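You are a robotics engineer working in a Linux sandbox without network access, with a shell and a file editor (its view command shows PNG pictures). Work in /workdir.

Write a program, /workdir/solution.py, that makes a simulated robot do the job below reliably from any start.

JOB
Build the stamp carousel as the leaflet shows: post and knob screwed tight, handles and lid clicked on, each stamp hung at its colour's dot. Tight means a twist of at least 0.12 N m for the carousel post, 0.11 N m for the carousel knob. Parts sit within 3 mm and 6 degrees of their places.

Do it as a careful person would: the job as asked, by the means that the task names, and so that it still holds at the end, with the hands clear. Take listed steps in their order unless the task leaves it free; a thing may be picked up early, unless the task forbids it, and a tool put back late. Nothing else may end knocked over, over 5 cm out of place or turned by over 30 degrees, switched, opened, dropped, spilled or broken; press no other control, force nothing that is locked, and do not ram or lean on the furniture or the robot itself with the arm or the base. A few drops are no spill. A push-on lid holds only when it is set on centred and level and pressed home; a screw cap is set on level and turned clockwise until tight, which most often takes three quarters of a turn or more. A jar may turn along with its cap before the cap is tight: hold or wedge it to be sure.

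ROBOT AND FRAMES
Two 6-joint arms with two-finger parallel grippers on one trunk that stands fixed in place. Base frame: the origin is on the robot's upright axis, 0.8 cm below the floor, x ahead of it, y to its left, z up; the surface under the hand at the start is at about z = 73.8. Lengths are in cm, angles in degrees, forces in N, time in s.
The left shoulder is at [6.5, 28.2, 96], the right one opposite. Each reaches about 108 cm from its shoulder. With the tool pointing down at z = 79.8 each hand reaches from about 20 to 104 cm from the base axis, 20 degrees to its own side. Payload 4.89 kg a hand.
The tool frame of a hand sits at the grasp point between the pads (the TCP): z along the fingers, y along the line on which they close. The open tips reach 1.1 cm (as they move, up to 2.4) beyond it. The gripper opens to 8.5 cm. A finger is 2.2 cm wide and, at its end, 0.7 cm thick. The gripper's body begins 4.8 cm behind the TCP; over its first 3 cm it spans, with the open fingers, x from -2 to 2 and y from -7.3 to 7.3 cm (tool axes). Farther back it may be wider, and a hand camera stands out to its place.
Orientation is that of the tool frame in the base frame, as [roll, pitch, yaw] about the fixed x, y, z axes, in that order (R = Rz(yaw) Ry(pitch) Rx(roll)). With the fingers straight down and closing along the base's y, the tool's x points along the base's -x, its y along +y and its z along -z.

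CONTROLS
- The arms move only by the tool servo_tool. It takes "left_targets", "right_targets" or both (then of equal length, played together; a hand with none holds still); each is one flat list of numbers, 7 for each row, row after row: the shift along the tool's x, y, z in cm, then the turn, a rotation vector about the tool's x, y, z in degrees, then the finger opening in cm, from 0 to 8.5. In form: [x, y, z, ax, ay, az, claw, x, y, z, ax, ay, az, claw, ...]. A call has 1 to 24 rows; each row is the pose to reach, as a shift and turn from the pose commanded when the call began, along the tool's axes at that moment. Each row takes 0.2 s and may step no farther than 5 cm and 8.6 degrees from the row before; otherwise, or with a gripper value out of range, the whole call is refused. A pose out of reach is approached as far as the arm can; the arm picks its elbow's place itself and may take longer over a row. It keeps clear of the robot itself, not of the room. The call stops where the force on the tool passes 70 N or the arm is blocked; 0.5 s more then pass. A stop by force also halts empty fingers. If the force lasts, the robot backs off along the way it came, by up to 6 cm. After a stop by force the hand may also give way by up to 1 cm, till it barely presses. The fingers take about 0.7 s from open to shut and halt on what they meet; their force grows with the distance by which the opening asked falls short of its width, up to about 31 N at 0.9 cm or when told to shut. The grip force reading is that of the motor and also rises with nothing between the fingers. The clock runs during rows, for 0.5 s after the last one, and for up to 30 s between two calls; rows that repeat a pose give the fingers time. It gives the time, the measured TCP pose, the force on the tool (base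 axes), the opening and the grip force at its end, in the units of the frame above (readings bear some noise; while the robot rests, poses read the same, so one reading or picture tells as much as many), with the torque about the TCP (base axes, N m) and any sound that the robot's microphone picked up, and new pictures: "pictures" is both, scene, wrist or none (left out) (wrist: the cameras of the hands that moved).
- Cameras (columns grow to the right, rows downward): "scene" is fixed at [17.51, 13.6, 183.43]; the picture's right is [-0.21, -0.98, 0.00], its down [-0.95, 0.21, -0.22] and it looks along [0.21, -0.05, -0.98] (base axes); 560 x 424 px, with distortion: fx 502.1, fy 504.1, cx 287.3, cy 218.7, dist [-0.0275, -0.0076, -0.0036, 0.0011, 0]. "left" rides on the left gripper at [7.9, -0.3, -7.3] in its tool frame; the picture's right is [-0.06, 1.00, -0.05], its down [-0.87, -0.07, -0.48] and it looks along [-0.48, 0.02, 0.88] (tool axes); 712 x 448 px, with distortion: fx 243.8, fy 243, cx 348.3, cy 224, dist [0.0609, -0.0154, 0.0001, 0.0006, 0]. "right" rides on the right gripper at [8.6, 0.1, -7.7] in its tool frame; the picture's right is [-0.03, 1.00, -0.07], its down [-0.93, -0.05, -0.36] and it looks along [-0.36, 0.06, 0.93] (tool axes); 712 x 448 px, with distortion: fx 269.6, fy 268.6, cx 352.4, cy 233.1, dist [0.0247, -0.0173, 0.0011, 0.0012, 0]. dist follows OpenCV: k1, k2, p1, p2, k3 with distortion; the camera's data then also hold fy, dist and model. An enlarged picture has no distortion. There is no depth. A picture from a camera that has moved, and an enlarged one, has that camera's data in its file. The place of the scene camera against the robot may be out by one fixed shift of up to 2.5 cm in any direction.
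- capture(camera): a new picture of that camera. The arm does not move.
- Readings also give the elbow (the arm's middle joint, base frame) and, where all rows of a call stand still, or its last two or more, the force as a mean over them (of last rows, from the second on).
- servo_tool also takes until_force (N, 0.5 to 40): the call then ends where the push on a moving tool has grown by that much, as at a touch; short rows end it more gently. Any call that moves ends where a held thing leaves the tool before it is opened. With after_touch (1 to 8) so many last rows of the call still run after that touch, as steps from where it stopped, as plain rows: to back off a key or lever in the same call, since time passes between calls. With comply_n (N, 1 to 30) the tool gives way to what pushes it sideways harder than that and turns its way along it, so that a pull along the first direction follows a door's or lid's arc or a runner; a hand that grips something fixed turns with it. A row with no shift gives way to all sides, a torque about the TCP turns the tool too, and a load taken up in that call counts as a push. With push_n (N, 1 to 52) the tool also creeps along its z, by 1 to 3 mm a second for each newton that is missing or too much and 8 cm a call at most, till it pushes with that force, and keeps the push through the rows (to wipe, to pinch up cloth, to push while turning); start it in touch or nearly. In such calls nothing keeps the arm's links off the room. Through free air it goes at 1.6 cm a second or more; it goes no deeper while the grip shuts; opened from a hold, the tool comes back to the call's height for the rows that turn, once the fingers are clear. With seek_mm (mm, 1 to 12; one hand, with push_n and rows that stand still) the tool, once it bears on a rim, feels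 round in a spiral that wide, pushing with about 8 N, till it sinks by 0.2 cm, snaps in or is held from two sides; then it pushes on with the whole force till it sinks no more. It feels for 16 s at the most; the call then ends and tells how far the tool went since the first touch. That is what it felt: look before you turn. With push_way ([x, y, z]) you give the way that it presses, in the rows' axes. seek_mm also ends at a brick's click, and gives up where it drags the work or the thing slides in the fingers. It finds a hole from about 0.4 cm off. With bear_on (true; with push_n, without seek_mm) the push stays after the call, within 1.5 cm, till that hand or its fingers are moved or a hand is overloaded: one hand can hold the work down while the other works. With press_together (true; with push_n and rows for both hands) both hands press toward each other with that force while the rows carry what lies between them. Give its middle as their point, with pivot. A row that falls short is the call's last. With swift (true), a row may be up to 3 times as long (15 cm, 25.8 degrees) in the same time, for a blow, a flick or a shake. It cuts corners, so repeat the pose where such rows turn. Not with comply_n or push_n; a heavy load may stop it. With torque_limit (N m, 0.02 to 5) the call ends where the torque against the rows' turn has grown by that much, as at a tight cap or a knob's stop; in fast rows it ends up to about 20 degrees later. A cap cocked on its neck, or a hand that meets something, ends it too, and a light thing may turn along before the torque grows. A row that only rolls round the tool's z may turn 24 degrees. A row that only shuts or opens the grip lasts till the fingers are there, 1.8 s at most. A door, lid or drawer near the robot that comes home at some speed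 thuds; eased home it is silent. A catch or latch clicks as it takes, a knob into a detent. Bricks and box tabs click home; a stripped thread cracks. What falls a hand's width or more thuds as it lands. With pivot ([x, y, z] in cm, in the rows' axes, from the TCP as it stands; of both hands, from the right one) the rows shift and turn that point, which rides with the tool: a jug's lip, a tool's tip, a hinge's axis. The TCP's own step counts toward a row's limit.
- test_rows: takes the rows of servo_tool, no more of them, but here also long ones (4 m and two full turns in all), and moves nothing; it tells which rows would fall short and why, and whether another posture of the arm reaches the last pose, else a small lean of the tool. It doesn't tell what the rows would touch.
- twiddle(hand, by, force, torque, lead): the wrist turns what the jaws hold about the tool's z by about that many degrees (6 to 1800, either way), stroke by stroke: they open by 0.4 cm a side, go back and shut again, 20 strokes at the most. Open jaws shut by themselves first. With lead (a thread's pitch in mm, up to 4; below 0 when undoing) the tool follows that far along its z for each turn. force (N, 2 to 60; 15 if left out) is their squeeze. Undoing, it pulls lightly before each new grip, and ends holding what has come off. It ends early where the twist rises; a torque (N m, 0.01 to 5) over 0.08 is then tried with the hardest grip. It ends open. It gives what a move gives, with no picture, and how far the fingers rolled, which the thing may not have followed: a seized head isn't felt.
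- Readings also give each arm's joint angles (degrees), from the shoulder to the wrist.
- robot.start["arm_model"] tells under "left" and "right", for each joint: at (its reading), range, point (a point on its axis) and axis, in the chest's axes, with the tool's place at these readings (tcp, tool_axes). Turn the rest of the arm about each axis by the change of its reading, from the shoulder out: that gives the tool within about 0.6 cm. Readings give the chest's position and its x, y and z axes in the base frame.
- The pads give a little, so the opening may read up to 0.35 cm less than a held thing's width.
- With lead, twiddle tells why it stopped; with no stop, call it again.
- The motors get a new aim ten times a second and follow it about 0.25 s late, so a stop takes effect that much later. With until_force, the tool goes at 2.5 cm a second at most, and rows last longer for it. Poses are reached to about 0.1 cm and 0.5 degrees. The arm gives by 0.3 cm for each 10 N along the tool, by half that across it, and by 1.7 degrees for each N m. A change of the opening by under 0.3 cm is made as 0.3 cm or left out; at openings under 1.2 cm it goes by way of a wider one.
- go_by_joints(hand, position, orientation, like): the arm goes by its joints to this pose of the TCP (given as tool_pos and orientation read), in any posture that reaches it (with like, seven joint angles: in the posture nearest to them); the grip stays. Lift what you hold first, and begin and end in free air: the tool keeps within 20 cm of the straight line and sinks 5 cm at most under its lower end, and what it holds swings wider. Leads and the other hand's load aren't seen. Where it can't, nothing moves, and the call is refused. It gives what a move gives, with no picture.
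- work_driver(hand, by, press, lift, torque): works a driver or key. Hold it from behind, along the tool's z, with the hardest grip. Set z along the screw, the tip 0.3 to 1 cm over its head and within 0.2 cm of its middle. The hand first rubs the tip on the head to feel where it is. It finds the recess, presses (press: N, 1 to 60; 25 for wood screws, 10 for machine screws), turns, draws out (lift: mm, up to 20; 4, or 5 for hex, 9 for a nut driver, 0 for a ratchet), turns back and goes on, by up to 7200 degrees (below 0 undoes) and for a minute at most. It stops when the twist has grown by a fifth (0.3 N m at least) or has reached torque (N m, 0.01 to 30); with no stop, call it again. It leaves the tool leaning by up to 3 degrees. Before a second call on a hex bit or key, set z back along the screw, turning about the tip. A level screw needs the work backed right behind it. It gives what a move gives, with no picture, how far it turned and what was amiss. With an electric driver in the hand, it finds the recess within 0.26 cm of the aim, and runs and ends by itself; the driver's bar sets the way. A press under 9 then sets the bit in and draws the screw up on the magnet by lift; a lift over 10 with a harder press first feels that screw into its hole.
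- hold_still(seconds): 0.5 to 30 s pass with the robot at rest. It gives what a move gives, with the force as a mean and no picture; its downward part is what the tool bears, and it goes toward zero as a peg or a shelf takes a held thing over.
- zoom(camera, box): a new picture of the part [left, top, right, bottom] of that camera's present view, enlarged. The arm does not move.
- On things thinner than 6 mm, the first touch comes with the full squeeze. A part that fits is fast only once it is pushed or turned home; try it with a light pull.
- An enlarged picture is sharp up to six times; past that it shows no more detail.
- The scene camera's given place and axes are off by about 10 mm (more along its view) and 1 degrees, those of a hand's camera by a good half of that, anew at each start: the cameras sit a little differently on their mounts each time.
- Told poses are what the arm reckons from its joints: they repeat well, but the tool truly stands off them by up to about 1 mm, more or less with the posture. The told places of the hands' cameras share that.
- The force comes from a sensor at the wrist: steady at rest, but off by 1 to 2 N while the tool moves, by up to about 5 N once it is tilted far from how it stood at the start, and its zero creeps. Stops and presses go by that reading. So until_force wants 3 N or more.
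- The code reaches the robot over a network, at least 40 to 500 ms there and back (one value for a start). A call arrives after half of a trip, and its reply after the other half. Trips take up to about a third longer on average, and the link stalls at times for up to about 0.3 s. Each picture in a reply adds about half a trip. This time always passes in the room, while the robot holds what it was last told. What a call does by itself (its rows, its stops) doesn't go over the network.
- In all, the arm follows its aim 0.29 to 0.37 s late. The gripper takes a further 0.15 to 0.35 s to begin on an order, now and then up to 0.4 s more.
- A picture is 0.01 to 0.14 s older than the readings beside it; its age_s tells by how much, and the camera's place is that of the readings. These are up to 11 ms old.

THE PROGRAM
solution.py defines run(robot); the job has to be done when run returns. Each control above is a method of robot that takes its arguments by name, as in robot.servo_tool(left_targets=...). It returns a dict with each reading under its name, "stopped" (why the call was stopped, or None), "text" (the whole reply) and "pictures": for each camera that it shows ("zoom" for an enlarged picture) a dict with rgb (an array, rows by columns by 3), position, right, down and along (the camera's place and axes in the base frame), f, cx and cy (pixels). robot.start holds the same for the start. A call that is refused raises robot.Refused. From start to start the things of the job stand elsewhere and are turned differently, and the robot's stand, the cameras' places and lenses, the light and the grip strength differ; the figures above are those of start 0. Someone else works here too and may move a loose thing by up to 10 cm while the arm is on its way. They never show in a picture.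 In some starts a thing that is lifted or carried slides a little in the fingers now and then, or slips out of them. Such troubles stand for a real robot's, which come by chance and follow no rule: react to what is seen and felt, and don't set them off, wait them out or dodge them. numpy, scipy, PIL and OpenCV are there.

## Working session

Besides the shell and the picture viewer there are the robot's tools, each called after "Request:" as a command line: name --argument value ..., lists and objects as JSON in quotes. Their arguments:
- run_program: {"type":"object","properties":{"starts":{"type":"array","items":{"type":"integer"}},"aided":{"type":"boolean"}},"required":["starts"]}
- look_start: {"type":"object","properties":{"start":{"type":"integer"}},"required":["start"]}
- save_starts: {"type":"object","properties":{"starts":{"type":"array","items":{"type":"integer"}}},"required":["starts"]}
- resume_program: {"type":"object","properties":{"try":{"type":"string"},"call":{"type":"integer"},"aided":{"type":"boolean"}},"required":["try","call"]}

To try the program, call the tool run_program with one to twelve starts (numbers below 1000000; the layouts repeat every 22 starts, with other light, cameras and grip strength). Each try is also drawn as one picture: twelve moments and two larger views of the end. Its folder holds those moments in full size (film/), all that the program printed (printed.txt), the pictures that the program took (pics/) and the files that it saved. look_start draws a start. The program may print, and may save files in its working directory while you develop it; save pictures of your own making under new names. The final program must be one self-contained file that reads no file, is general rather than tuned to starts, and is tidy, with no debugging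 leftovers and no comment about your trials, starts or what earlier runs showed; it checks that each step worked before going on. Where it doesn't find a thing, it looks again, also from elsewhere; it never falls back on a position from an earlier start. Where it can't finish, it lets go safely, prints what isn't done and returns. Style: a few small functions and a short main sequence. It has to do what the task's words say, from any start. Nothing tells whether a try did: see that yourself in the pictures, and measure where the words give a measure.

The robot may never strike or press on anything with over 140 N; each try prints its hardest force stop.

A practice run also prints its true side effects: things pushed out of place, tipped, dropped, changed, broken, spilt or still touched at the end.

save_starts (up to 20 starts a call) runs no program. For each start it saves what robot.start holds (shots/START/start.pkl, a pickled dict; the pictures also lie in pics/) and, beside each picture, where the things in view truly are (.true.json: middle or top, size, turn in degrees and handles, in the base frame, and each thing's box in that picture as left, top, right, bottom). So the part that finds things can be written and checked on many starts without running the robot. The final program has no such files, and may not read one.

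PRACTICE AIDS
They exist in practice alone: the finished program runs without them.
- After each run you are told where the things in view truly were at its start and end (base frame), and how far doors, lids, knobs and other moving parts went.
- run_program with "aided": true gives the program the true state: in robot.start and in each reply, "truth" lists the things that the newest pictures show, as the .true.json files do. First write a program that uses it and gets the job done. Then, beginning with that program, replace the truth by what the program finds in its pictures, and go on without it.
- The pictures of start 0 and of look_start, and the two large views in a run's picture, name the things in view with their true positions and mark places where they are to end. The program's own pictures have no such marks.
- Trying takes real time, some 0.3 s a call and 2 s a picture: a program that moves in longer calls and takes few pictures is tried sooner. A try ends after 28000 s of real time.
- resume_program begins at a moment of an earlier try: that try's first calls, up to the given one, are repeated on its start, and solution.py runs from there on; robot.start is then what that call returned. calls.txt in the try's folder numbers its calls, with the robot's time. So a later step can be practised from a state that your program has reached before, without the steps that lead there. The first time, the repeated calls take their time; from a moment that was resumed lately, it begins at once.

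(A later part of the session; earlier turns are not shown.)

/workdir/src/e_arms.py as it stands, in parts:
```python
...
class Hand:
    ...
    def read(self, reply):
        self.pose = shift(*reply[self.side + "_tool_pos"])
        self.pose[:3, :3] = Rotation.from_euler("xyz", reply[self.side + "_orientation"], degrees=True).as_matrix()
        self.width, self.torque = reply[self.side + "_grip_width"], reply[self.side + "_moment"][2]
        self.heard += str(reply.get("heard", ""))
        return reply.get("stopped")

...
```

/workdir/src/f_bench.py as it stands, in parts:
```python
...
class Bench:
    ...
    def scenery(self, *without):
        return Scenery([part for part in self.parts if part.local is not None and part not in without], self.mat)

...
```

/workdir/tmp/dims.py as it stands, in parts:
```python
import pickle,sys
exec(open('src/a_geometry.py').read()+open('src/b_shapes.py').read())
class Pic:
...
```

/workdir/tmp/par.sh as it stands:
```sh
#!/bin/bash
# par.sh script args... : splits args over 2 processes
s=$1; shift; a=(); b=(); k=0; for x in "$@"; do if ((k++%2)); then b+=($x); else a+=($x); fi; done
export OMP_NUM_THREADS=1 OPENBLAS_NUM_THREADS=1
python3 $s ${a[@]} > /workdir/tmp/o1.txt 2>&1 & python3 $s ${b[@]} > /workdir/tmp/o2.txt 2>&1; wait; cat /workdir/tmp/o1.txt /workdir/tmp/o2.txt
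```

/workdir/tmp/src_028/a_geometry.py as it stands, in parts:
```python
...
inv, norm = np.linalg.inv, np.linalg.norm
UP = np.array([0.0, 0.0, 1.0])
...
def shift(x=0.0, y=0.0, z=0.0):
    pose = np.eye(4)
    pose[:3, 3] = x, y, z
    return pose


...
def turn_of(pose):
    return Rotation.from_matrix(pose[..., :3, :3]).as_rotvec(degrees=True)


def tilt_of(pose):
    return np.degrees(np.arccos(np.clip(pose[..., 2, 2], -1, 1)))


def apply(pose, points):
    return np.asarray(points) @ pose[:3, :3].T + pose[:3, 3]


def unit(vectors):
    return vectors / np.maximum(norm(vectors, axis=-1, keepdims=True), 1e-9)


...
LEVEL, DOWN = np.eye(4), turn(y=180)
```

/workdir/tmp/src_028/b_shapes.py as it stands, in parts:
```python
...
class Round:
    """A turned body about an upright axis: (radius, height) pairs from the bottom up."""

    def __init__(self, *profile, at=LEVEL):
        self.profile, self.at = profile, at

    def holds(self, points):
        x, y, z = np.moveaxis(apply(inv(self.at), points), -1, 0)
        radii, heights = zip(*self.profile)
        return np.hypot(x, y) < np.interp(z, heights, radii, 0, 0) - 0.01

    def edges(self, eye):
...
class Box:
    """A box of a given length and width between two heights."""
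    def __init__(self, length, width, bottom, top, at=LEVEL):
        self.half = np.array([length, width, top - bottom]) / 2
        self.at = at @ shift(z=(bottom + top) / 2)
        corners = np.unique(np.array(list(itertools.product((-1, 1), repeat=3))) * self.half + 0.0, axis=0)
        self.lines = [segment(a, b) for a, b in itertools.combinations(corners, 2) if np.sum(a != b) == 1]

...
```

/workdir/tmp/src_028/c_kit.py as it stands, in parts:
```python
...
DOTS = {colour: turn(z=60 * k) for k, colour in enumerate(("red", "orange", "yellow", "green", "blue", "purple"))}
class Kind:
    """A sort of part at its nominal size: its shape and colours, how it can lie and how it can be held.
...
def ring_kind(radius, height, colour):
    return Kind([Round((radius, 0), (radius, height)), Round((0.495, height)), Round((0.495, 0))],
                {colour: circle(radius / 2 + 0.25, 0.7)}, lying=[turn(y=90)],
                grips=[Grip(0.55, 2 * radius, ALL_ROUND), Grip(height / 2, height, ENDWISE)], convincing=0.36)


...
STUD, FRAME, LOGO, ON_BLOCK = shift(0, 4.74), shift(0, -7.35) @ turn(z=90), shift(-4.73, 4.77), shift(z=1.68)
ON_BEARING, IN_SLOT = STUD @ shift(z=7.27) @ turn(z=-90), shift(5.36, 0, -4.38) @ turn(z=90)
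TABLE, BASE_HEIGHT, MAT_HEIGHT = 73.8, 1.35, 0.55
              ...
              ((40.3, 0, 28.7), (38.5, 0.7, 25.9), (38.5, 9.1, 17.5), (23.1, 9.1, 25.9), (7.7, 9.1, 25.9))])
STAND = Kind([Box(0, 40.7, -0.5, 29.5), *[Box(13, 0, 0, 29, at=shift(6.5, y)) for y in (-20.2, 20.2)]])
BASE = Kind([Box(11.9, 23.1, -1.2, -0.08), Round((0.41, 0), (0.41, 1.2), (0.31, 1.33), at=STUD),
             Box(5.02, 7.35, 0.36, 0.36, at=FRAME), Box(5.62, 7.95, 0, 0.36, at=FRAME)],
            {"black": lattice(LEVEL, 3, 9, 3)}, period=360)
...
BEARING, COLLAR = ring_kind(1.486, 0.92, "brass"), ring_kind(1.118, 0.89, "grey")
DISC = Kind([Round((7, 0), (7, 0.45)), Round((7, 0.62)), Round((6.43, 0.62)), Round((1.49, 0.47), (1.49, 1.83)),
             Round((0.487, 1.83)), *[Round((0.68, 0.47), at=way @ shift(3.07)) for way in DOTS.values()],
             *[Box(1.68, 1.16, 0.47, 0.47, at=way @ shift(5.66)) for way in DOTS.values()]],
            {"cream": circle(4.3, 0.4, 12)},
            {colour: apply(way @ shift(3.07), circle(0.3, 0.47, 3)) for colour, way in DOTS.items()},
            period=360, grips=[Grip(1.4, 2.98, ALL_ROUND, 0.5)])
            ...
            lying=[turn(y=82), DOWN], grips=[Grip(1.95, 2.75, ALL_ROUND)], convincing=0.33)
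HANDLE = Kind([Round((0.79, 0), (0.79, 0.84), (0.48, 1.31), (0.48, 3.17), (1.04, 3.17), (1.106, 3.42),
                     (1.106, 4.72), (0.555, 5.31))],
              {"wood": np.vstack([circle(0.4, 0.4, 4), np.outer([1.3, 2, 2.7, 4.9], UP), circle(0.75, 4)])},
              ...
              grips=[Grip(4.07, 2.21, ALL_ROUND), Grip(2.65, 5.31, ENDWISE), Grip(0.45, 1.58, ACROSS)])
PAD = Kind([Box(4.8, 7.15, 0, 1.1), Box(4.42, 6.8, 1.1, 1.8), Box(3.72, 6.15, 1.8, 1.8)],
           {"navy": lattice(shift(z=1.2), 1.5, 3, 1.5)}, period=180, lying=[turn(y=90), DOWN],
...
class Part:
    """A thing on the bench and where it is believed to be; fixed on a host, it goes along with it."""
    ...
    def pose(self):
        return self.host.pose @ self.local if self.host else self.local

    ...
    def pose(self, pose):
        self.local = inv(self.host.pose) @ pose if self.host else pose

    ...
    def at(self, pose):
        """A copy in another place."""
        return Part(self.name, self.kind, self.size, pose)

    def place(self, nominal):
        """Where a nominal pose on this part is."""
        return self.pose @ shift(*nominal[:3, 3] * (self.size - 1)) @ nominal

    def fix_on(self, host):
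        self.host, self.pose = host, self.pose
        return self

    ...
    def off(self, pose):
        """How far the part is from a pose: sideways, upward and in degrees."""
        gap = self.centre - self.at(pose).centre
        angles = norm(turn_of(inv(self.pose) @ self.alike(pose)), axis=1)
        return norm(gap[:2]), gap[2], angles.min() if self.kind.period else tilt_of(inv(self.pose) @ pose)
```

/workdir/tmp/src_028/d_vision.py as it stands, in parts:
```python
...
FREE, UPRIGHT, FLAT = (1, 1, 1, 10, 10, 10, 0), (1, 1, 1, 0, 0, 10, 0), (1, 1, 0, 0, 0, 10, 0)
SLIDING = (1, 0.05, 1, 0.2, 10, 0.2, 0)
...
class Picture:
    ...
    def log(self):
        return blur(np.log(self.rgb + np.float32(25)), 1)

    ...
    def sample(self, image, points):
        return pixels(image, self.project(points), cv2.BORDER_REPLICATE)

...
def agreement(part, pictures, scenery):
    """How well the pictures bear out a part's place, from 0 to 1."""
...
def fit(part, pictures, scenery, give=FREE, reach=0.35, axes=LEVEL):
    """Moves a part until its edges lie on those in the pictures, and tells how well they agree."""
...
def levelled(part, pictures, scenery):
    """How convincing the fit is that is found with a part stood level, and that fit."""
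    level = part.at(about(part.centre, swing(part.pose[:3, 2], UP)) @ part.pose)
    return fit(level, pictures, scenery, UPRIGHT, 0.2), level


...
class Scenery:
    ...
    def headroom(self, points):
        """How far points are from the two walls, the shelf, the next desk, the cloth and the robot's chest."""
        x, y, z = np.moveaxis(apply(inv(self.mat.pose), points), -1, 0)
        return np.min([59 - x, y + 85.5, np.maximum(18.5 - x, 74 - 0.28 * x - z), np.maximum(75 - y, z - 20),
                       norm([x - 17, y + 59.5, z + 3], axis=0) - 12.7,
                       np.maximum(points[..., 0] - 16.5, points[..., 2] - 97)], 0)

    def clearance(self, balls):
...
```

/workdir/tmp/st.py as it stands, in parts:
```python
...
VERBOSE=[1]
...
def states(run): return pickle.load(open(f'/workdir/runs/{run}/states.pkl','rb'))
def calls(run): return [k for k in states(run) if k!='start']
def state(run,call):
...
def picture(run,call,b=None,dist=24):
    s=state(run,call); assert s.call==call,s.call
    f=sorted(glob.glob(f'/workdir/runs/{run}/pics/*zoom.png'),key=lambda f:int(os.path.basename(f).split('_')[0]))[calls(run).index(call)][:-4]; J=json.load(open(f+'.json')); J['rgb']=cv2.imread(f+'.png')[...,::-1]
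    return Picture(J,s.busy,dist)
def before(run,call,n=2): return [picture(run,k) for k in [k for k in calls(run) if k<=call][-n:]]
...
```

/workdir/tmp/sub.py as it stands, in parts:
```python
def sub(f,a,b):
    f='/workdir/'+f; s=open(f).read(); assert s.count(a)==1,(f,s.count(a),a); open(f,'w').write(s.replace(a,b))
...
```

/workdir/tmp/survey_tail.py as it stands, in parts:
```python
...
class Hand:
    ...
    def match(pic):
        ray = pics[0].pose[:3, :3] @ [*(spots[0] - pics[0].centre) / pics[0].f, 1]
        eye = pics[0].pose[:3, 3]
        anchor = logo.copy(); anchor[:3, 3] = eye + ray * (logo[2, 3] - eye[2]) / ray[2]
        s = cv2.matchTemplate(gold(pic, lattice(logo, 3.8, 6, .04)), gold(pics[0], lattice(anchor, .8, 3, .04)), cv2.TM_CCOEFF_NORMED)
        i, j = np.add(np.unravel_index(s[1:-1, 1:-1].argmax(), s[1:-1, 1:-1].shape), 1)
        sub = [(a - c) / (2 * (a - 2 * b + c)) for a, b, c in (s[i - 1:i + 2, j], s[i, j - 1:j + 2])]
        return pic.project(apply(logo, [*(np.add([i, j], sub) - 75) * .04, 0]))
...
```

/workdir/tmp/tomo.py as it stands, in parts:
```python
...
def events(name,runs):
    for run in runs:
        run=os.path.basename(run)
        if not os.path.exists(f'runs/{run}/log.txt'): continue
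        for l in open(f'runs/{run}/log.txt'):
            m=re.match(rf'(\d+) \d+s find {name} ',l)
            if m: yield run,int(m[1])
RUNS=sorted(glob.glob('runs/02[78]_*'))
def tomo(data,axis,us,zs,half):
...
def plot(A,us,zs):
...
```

```bash
cd /workdir && PYTHONPATH=tmp python3 - <<'E'
from sub import *
sub('src/c_kit.py','''PAD = Kind([Box(4.8, 7.15, 0, 1.1), Box(4.42, 6.8, 1.1, 1.8), Box(3.72, 6.15, 1.8, 1.8)],''','''PAD = Kind([Box(4.8, 7.15, 0, 1.12), Box(4.4, 6.73, 1.12, 1.67), Box(4.22, 6.56, 1.8, 1.8), Box(3.72, 6.05, 1.8, 1.8)],''')
E
cat > tmp/q.py <<'E'
exec(open('tmp/tomo.py').read())
def after(run,c,name):
    b=state(run,min(k for k in calls(run) if k>c)); return b,b[name]
def radial(data,us,zs):
    acc=np.zeros((len(zs),len(us))); n=0
    for g,P in data:
        for p in P:
            gy,gx=np.gradient(p.log,axis=(0,1)); G=np.sqrt((gx**2+gy**2).sum(-1)).astype(np.float32); G=G/(G+.04)
            for a in np.radians(np.arange(0,360,15)):
                pts=np.zeros((len(zs),len(us),3)); pts[...,0]=np.cos(a)*us; pts[...,1]=np.sin(a)*us; pts[...,2]=zs[:,None]
                acc+=p.sample(G,apply(g.frame,pts)); n+=1
    return acc/n
def gather(name,step=1):
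    data=[]
    for run,c in list(events(name,RUNS))[::step]:
        b,part=after(run,c,name); P=before(run,c); g=part.at(part.pose)
        if tilt_of(g.pose)<1 and fit(g,P,b.scenery(part),UPRIGHT,.15)>.5: data.append((g,P))
    print(name,len(data)); return data
ims=[]
if sys.argv[1]=='a':
    d=gather('base',3); zs=np.arange(-1.6,.3,.01)
    for axis,us,half in ((0,np.arange(5.4,6.4,.01),10),(1,np.arange(11,12,.01),5)): ims.append(plot(tomo(d,axis,us,zs,half),us,zs))
else:
    zs=np.arange(-.4,1.5,.01)[:190]; us=np.arange(.3,1.4,.01); ims.append(plot(radial(gather('collar',2),us,zs),us,zs))
    d=gather('lid',2)
    for axis,us,half in ((0,np.arange(2,2.9,.01),2.6),): ims.append(plot(tomo(d,axis,us,zs,half),us,zs))
cv2.imwrite(f'tmp/m{sys.argv[1]}.png',np.hstack(ims))
E
time tmp/par.sh tmp/q.py a b; python3 -c "
import cv2,numpy as np
a,b=cv2.imread('tmp/ma.png'),cv2.imread('tmp/mb.png'); h=min(len(a),len(b)); cv2.imwrite('tmp/m.png',np.hstack([a[:h],b[:h]]))"
```

```text
base 31
collar 30
lid 21
real	0m11.247s
user	0m18.300s
sys	0m1.758s
```

View /workdir/tmp/m.png

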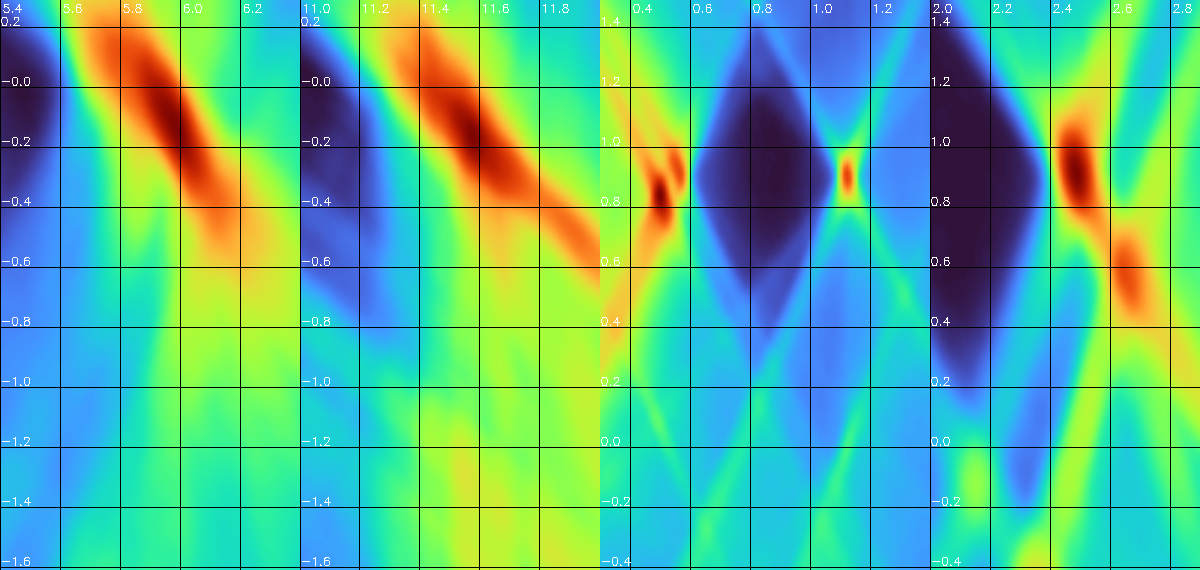

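```bash
cd /workdir && PYTHONPATH=tmp python3 - <<'E'
from sub import *
sub('src/b_shapes.py','''    def __init__(self, *profile, at=LEVEL):
        self.profile, self.at = profile, at
''','''    def __init__(self, *profile, at=LEVEL, bore=-1.0):
        self.profile, self.at, self.bore = profile, at, bore
''')
sub('src/b_shapes.py','''        return np.hypot(x, y) < np.interp(z, heights, radii, 0, 0) - 0.01
''','''        return (np.hypot(x, y) < np.interp(z, heights, radii, 0, 0) - 0.01) & (np.hypot(x, y) > self.bore + 0.01)
''')
sub('src/c_kit.py','''Kind([Round((radius, 0), (radius, height)), Round((0.495, height)), Round((0.495, 0))],''','''Kind([Round((radius, 0), (radius, height), bore=0.55), Round((0.5, height - 0.05)), Round((0.5, 0.05))],''')
E
cat > tmp/ih.py <<'E'
exec(open('tmp/st.py').read())
import re
for run in sorted(glob.glob('runs/02[78]_*')):
  run=run[5:]
  L=open(f'runs/{run}/log.txt').read().split('\n')
  for i,l in enumerate(L):
    m=re.match(r'(\d+) \d+s in hand (\w+) ',l)
    if not m or m[2] not in sys.argv[1:]: continue
    c,name=int(m[1]),m[2]
    b=state(run,c); part=b[name]; hand=b.busy
    z=apply(inv(hand.pose@hand.mount),part.centre)[2]
    p=picture(run,c,dist=max(z,5)); sce=b.scenery(part)
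    down = -unit(UP - hand.pose[2, 1] * hand.pose[:3, 1]); firstone=' grip ' in L[i-1]
    if firstone: print('\n',run[9:],c,name[:3],end=' ')
    for d in ((0,) if firstone else (0,.4,.8)):
        g=part.at(shift(*d*down)@part.pose); s=fit(g,[p],sce,SLIDING,axes=hand.pose)
        print('%.2f m%.2f r%d'%(s,norm(np.cross(g.centre-part.centre,unit(part.centre-p.eye))),turn_of(inv(hand.pose)@g.pose@inv(part.pose)@hand.pose)[1]),end=' | ')
E
tmp/par.sh tmp/ih.py collar bearing | head -34
```

```text
 10 224 col 0.29 m0.01 r0 | 0.28 m0.03 r0 | 0.19 m0.06 r-28 | 0.12 m0.43 r-6 | 
 11 305 col 0.41 m0.04 r0 | 0.40 m0.07 r0 | 0.40 m0.07 r0 | 0.18 m0.58 r-4 | 
 13 204 col 0.29 m0.05 r0 | 0.31 m0.03 r0 | 0.12 m0.24 r-30 | 0.14 m0.44 r0 | 
 15 202 col 0.26 m0.02 r0 | 0.22 m0.04 r0 | 0.05 m0.28 r-34 | 0.06 m0.42 r-6 | 
 16 208 col 0.29 m0.01 r0 | 0.20 m0.03 r0 | 0.03 m0.41 r-13 | 0.07 m0.43 r-6 | 
 16 243 col 0.31 m0.02 r0 | 0.32 m0.03 r0 | 0.16 m0.30 r-35 | 0.09 m0.43 r-9 | 
 2 221 col 0.27 m0.03 r0 | 0.23 m0.06 r0 | 0.17 m0.43 r-4 | 0.16 m0.45 r-2 | 
 2 252 col 0.41 m0.02 r0 | 0.24 m0.01 r0 | 0.14 m0.17 r-15 | 0.14 m0.47 r-4 | 
 2 283 col 0.39 m0.05 r0 | 0.25 m0.02 r0 | 0.15 m0.15 r-15 | 0.13 m0.47 r-4 | 
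 2 317 col 0.31 m0.04 r0 | 0.15 m0.06 r0 | 0.12 m0.21 r7 | 0.08 m0.49 r-10 | 
 23 212 col 0.34 m0.01 r0 | 0.24 m0.06 r0 | 0.24 m0.06 r0 | 0.12 m0.50 r-12 | 
 6 103 col 0.37 m0.00 r0 | 0.31 m0.02 r0 | 0.10 m0.44 r-9 | 0.10 m0.44 r-9 | 
 6 267 col 0.30 m0.04 r0 | 0.30 m0.05 r0 | 0.17 m0.41 r-9 | 0.17 m0.42 r-9 | 
 8 207 col 0.31 m0.06 r0 | 0.34 m0.07 r0 | 0.34 m0.07 r0 | 0.13 m0.34 r3 | 
 17 204 col 0.35 m0.01 r0 | 0.28 m0.01 r0 | 0.11 m0.42 r-10 | 0.15 m0.50 r-2 | 
 18 236 col 0.21 m0.06 r0 | 0.18 m0.02 r0 | 0.18 m0.02 r0 | 0.12 m0.46 r-6 | 
 19 104 col 0.35 m0.04 r0 | 0.31 m0.04 r0 | 0.13 m0.41 r-17 | 0.14 m0.43 r-11 | 
 19 251 col 0.26 m0.01 r0 | 
 19 270 col 0.39 m0.02 r0 | 0.31 m0.01 r0 | 0.14 m0.17 r-16 | 0.19 m0.51 r-2 | 
 20 206 col 0.36 m0.02 r0 | 0.41 m0.04 r0 | 0.14 m0.45 r-15 | 0.24 m0.48 r-5 | 
 36 103 col 0.26 m0.02 r0 | 0.30 m0.01 r0 | 0.30 m0.01 r0 | 0.17 m0.53 r-2 | 
 36 226 col 0.36 m0.01 r0 | 0.31 m0.02 r0 | 0.14 m0.16 r-15 | 0.16 m0.50 r-3 | 
 44 101 col 0.27 m0.01 r0 | 0.31 m0.03 r0 | 0.31 m0.03 r0 | 0.16 m0.53 r-4 | 
 44 223 col 0.31 m0.06 r0 | 0.33 m0.06 r0 | 0.18 m0.43 r-4 | 0.19 m0.44 r-1 | 
 47 210 col 0.31 m0.03 r0 | 0.20 m0.04 r0 | 0.06 m0.24 r-24 | 0.06 m0.52 r-8 | 
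 48 199 col 0.18 m0.03 r0 | 0.23 m0.02 r0 | 0.10 m0.41 r-12 | 0.10 m0.53 r-2 | 
 48 235 col 0.30 m0.02 r0 | 0.22 m0.03 r0 | 0.22 m0.03 r0 | 0.11 m0.55 r1 | 
 49 209 col 0.25 m0.03 r0 | 0.26 m0.04 r0 | 0.09 m0.40 r-8 | 0.10 m0.41 r-7 | 
 51 210 col 0.39 m0.04 r0 | 0.30 m0.01 r0 | 0.15 m0.09 r-30 | 0.13 m0.43 r-12 | 
 53 106 col 0.27 m0.05 r0 | 0.23 m0.06 r0 | 0.12 m0.22 r8 | 0.07 m0.55 r-11 | 
 53 230 col 0.28 m0.07 r0 | 0.25 m0.07 r0 | 0.15 m0.07 r-27 | 0.10 m0.45 r-6 | 
 56 214 col 0.27 m0.03 r0 | 0.27 m0.03 r0 | 0.16 m0.15 r-13 | 0.10 m0.43 r-9 | 
 10 147 bea 0.61 m0.05 r0 | 
```

```bash
cd /workdir && sed -i '/^ims=\[\]/,$d' tmp/q.py && sed -i 's/if tilt_of(g.pose)<1 and fit(g,P,b.scenery(part),UPRIGHT,.15)>.5/if fit(g,P,b.scenery(part),FREE,.15)>.48/' tmp/q.py && sed 1d tmp/q.py >> tmp/tomo.py && cat > tmp/q.py <<'E'
exec(open('tmp/tomo.py').read())
ims=[]
if sys.argv[1]=='a':
    d=gather('handle',4); us=np.arange(.3,1.3,.01)
    for z in (-.3,3.0): zs=z+np.arange(250)*.01; ims.append(plot(radial(d,us,zs),us,zs))
else:
    zs=.4+np.arange(250)*.01; us=np.arange(.6,1.6,.01); ims.append(plot(radial(gather('knob',1),us,zs),us,zs))
    zs=-.4+np.arange(250)*.01; us=np.arange(6.2,7.2,.01); ims.append(plot(radial(gather('disc',8),us,zs),us,zs))
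cv2.imwrite(f'tmp/m{sys.argv[1]}.png',np.hstack(ims))
E
tmp/par.sh tmp/q.py a b; python3 -c "
import cv2,numpy as np
a,b=cv2.imread('tmp/ma.png'),cv2.imread('tmp/mb.png'); h=min(len(a),len(b)); cv2.imwrite('tmp/m.png',np.hstack([a[:h],b[:h]]))"
```

```text
handle 45
knob 43
disc 33
```

View /workdir/tmp/m.png

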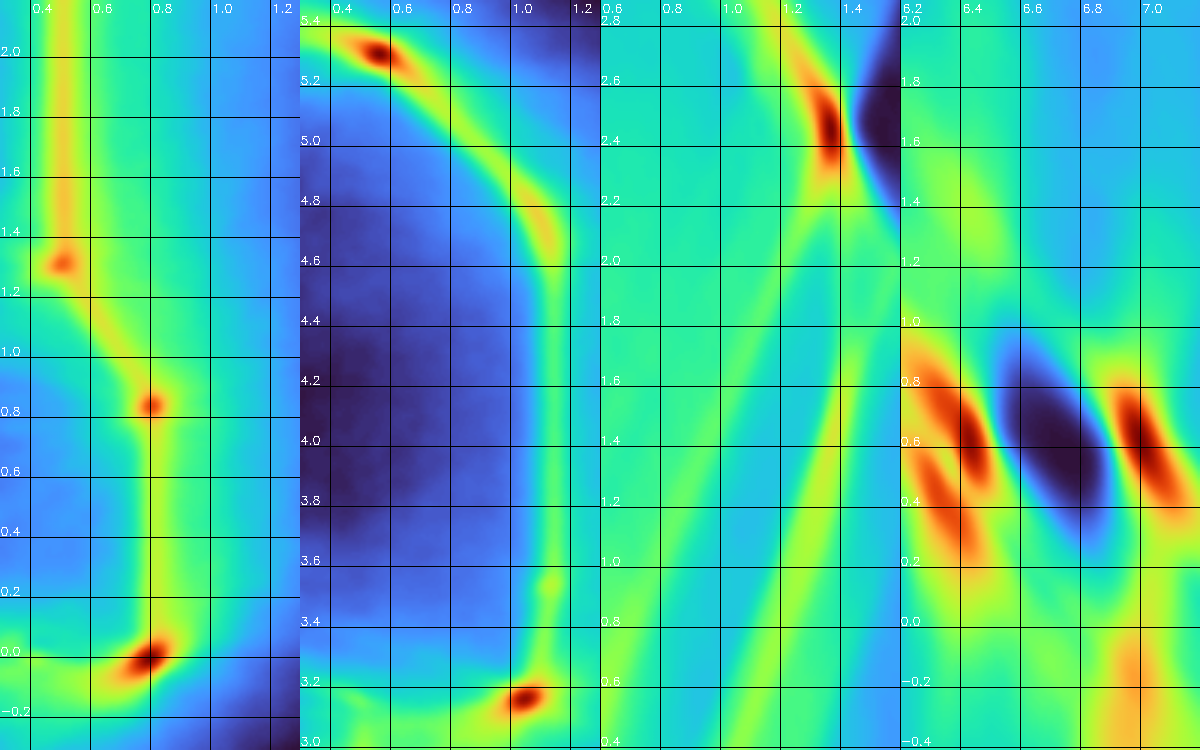

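```bash
cd /workdir && cat > tmp/q.py <<'E'
exec(open('tmp/tomo.py').read())
VERBOSE[0]=0
NEW=Kind([Round((6.43,0),(6.43,.45)),Round((7,0),(7,.62),bore=6.43),*DISC.solids[2:]],DISC.paint,DISC.marks,period=360,grips=DISC.grips)
K={'old':DISC,'new':NEW}[sys.argv[1]]
R={'flat':[],'up':[]}; N=[]
for run in RUNS:
    run=run[5:]; L=open(f'runs/{run}/log.txt').read().split('\n')
    for i,l in enumerate(L):
        m=re.match(r'(\d+) \d+s seated\? (red|orange|yellow|green|blue|purple) 0\.',l)
        if not m or ' touch ' not in L[i-2]+L[i-3]: continue
        c=int(m[1]); b=state(run,c); P=before(run,c); b2,st=after(run,c,m[2]); b[m[2]].fix_on(None).pose=st.pose
        T=[t for t in b.truth if t[0]=='slotted disc']
        if not T: continue
        disc=b['disc']; disc.kind=K; sce=b.scenery(disc); N.append((run,c))
        for key,give in (('flat',FLAT),('up',UPRIGHT)):
            g=disc.at(disc.pose); s=fit(g,P,sce,give)
            R[key].append([s,*(g.centre-T[0][1]),*st.off(g.place(DOTS[m[2]]@IN_SLOT)),*(inv(g.place(DOTS[m[2]]@IN_SLOT))@st.pose)[:2,3]])
for key,E in R.items():
    E=np.array(E); print(sys.argv[1],key,len(E),np.median(E,0),E.std(0),np.quantile(E[:,4],[.9,.95,.98,1]),np.quantile(E[:,5],[0,.02,.98,1]),np.quantile(E[:,6],[.9,.98,1]))
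E
time tmp/par.sh tmp/q.py old new
```

```text
old flat 127 [ 0.44 -0.01 -0.   -0.01  0.08 -0.01  0.97  0.01 -0.02] [0.09 0.07 0.08 0.06 0.06 0.06 1.05 0.06 0.08] [0.15 0.19 0.24 0.41] [-0.19 -0.11  0.12  0.15] [2.78 3.68 5.27]
old up 127 [ 0.46 -0.01  0.    0.01  0.06 -0.02  0.97  0.   -0.01] [0.09 0.05 0.06 0.05 0.03 0.02 1.02 0.05 0.06] [0.11 0.12 0.13 0.14] [-0.08 -0.05  0.02  0.03] [2.81 3.7  3.92]
new flat 127 [ 0.51 -0.01 -0.   -0.01  0.08 -0.01  0.94  0.01 -0.02] [0.1  0.07 0.08 0.06 0.06 0.06 1.05 0.06 0.08] [0.15 0.19 0.24 0.41] [-0.19 -0.11  0.12  0.15] [2.74 3.67 5.27]
new up 127 [ 0.54 -0.01  0.    0.01  0.07 -0.01  0.99  0.   -0.01] [0.09 0.05 0.06 0.05 0.03 0.02 1.01 0.05 0.06] [0.11 0.12 0.13 0.14] [-0.08 -0.04  0.02  0.03] [2.75 3.69 3.9 ]
real	1m7.430s
user	2m10.571s
sys	0m2.336s
```

```bash
cd /workdir && PYTHONPATH=tmp python3 - <<'E'
from sub import *
sub('src/c_kit.py','''DISC = Kind([Round((7, 0), (7, 0.45)), Round((7, 0.62)), Round((6.43, 0.62)), Round((1.49, 0.47), (1.49, 1.83)),
             Round((0.487, 1.83)), *[Round((0.68, 0.47), at=way @ shift(3.07)) for way in DOTS.values()],
''','''DISC = Kind([Round((6.43, 0), (6.43, 0.45)), Round((7, 0), (7, 0.62), bore=6.43), Round((6.43, 0.62)),
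             Round((1.49, 0.47), (1.49, 1.83)), Round((0.487, 1.83)),
             *[Round((0.68, 0.47), at=way @ shift(3.07)) for way in DOTS.values()],
''')
sub('src/c_kit.py','''(1.04, 3.17), (1.106, 3.42),
                     (1.106, 4.72),''','''(1.04, 3.17), (1.115, 3.53),
                     (1.115, 4.72),''')
sub('src/c_kit.py','''STAND = Kind([Box(0, 40.7, -0.5, 29.5), *[Box(13, 0, 0, 29, at=shift(6.5, y)) for y in (-20.2, 20.2)]])''',
'''STAND = Kind([Box(0, 42, -0.5, 30), *[Box(13, 0, 0, 29.5, at=shift(6.5, y)) for y in (-20.7, 20.7)]])''')
sub('src/d_vision.py','''        """How far points are from the two walls, the shelf, the next desk, the cloth and the robot's chest."""
        x, y, z = np.moveaxis(apply(inv(self.mat.pose), points), -1, 0)
        return np.min([59 - x, y + 85.5, np.maximum(18.5 - x, 74 - 0.28 * x - z), np.maximum(75 - y, z - 20),
                       norm([x - 17, y + 59.5, z + 3], axis=0) - 12.7,
                       np.maximum(points[..., 0] - 16.5, points[..., 2] - 97)], 0)
''','''        """How far points are from what is round the bench; the shirt is soft, so fingertips may brush it."""
        x, y, z = np.moveaxis(apply(inv(self.mat.pose), points), -1, 0)
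        walls, desk = np.minimum(59 - x, y + 85.5), np.maximum(75 - y, z - 20)
        shelf, chest = np.maximum(18.5 - x, 74 - 0.28 * x - z), np.maximum(points[..., 0] - 16.5, points[..., 2] - 97)
        shirt = np.maximum(norm([x - 17, y + 59.5, z + 3], axis=0) - 12.7, 0.45)
        return np.min([walls, desk, shelf, chest, shirt], 0)
''')
E
cat > tmp/q.py <<'E'
exec(open('tmp/tomo.py').read())
VERBOSE[0]=0
SE={'post':('base',STUD),'bearing':('base',STUD@shift(z=6.35)),'disc':('base',ON_BEARING),'collar':('disc',shift(z=1.83)),'knob':('disc',shift(z=2.85)),'pad':('base',FRAME),'lid':('pad',shift(z=1.22))}
for name in sys.argv[1:]:
  R={'flat':[],'up':[]}
  for run in RUNS:
    run=run[5:]; L=open(f'runs/{run}/log.txt').read().split('\n')
    for i,l in enumerate(L):
        m=re.match(rf'(\d+) \d+s seated\? {name} 0\.',l)
        if not m or 'DONE' not in L[i+1]: continue
        c=int(m[1]); b=state(run,c); P=before(run,c); st=b[name].fix_on(None); st.pose=levelled(after(run,c,name)[1],P,b.scenery(st))[1].pose
        host=b[SE[name][0]]; sce=b.scenery(host)
        for key,give in (('flat',FLAT),('up',UPRIGHT)):
            g=host.at(host.pose); s=fit(g,P,sce,give)
            if s<host.kind.convincing: g=host
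            R[key].append([s,*st.off(g.place(SE[name][1])),g.off(host.pose)[1]])
  for key,E in R.items():
    E=np.array(E); print(name,key,len(E),'score',np.quantile(E[:,0],[0,.5]),'aside',np.quantile(E[:,1],[.5,.9,1]),'up',np.quantile(E[:,2],[0,.1,.5,.9,1]),'dz',np.quantile(E[:,4],[0,.5,1]))
E
time tmp/par.sh tmp/q.py post bearing disc collar knob pad lid
```

```text
post flat 21 score [0.53 0.67] aside [0.06 0.11 0.17] up [-0.08 -0.06  0.01  0.05  0.09] dz [-0. -0.  0.]
post up 21 score [0.53 0.67] aside [0.05 0.14 0.17] up [-0.08 -0.03  0.    0.06  0.1 ] dz [-0.12 -0.    0.07]
disc flat 21 score [0.5  0.58] aside [0.08 0.17 0.25] up [0.01 0.02 0.06 0.1  0.17] dz [-0. -0.  0.]
disc up 21 score [0.53 0.58] aside [0.09 0.16 0.29] up [-0.12 -0.01  0.08  0.27  0.32] dz [-0.25 -0.03  0.14]
knob flat 21 score [0.18 0.56] aside [0.03 0.05 0.06] up [-0.03  0.01  0.04  0.08  0.08] dz [-0. -0.  0.]
knob up 21 score [0.17 0.56] aside [0.03 0.05 0.06] up [0.   0.02 0.03 0.06 0.07] dz [-0.03  0.    0.06]
lid flat 19 score [0.06 0.21] aside [0.09 0.14 0.17] up [-0.03  0.01  0.08  0.12  0.17] dz [-0.  0.  0.]
lid up 19 score [0.   0.15] aside [0.09 0.16 0.52] up [-0.03  0.01  0.07  0.14  0.81] dz [-0.69  0.    0.06]
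bearing flat 21 score [0.59 0.7 ] aside [0.05 0.14 0.17] up [-0.07 -0.    0.03  0.08  0.1 ] dz [-0. -0.  0.]
bearing up 21 score [0.61 0.7 ] aside [0.06 0.11 0.18] up [-0.08 -0.04  0.01  0.06  0.09] dz [-0.05  0.02  0.18]
collar flat 21 score [0.46 0.63] aside [0.03 0.08 0.08] up [-0.05 -0.02  0.03  0.07  0.09] dz [-0.  0.  0.]
collar up 21 score [0.49 0.63] aside [0.03 0.07 0.08] up [-0.04  0.    0.01  0.04  0.06] dz [-0.06  0.01  0.06]
pad flat 19 score [0.47 0.56] aside [0.09 0.15 0.18] up [-0.02 -0.    0.05  0.11  0.14] dz [-0. -0.  0.]
pad up 19 score [0.47 0.56] aside [0.09 0.17 0.24] up [-0.19 -0.05  0.07  0.16  0.21] dz [-0.17 -0.04  0.24]
real	0m36.467s
user	1m1.007s
sys	0m1.152s
```

```bash
cd /workdir && cat > tmp/q.py <<'E'
exec(open('tmp/tomo.py').read())
VERBOSE[0]=0
R={}
FR=BASE.solids[2:]
K2=Kind([*BASE.solids,*FR],BASE.paint,period=360)
K3=Kind([Box(11.93, 23.14, -1.2, -0.12),*BASE.solids[1:]],BASE.paint,period=360)
for run,c in events('base',RUNS):
    b=state(run,c); P=before(run,c); b2,base=after(run,c,'base'); sce=b.scenery(b.base)
    if not b['post'].host: continue
    T=[t for k in calls(run) if c-3<=k<c+30 for t in states(run)[k]['truth'] if t[0] in ('carousel post',)]
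    if not T: continue
    z0=b.mat.pose[2,3]+BASE_HEIGHT*base.size
    def rec(key,g,s): R.setdefault(key,[]).append([s,*(g.place(STUD)[:3,3]+5.55*base.size*UP-T[0][1])])
    rec('cur',base,agreement(base,P,sce))
    for key,K in (('flat',BASE),('flat2',K2),('flat3',K3)):
        g=Part('base',K,base.size,shift(z=z0-base.pose[2,3])@base.pose); rec(key,g,fit(g,P,sce,FLAT))
    g=Part('base',K3,base.size,shift(z=z0-base.pose[2,3])@base.pose); fit(g,P,sce,FLAT); rec('up3',g,fit(g,P,sce,UPRIGHT,.15))
for key,E in R.items():
    E=np.array(E); print(key,len(E),np.median(E,0),E.std(0),np.quantile(norm(E[:,1:3],axis=1),[.5,.9,.95,1]))
E
time python3 tmp/q.py
```

```text
cur 71 [ 0.67 -0.03  0.02 -0.07] [0.05 0.06 0.09 0.06] [0.08 0.17 0.2  0.32]
flat 71 [ 0.66 -0.04  0.02 -0.04] [0.07 0.06 0.09 0.05] [0.09 0.17 0.2  0.41]
flat2 71 [ 0.65 -0.03  0.02 -0.04] [0.07 0.06 0.09 0.05] [0.1  0.14 0.2  0.38]
flat3 71 [ 0.66 -0.03  0.04 -0.04] [0.07 0.06 0.09 0.05] [0.09 0.17 0.22 0.37]
up3 71 [ 0.69 -0.02  0.02 -0.07] [0.06 0.05 0.09 0.06] [0.08 0.16 0.19 0.34]
real	0m35.501s
user	0m34.787s
sys	0m0.508s
```

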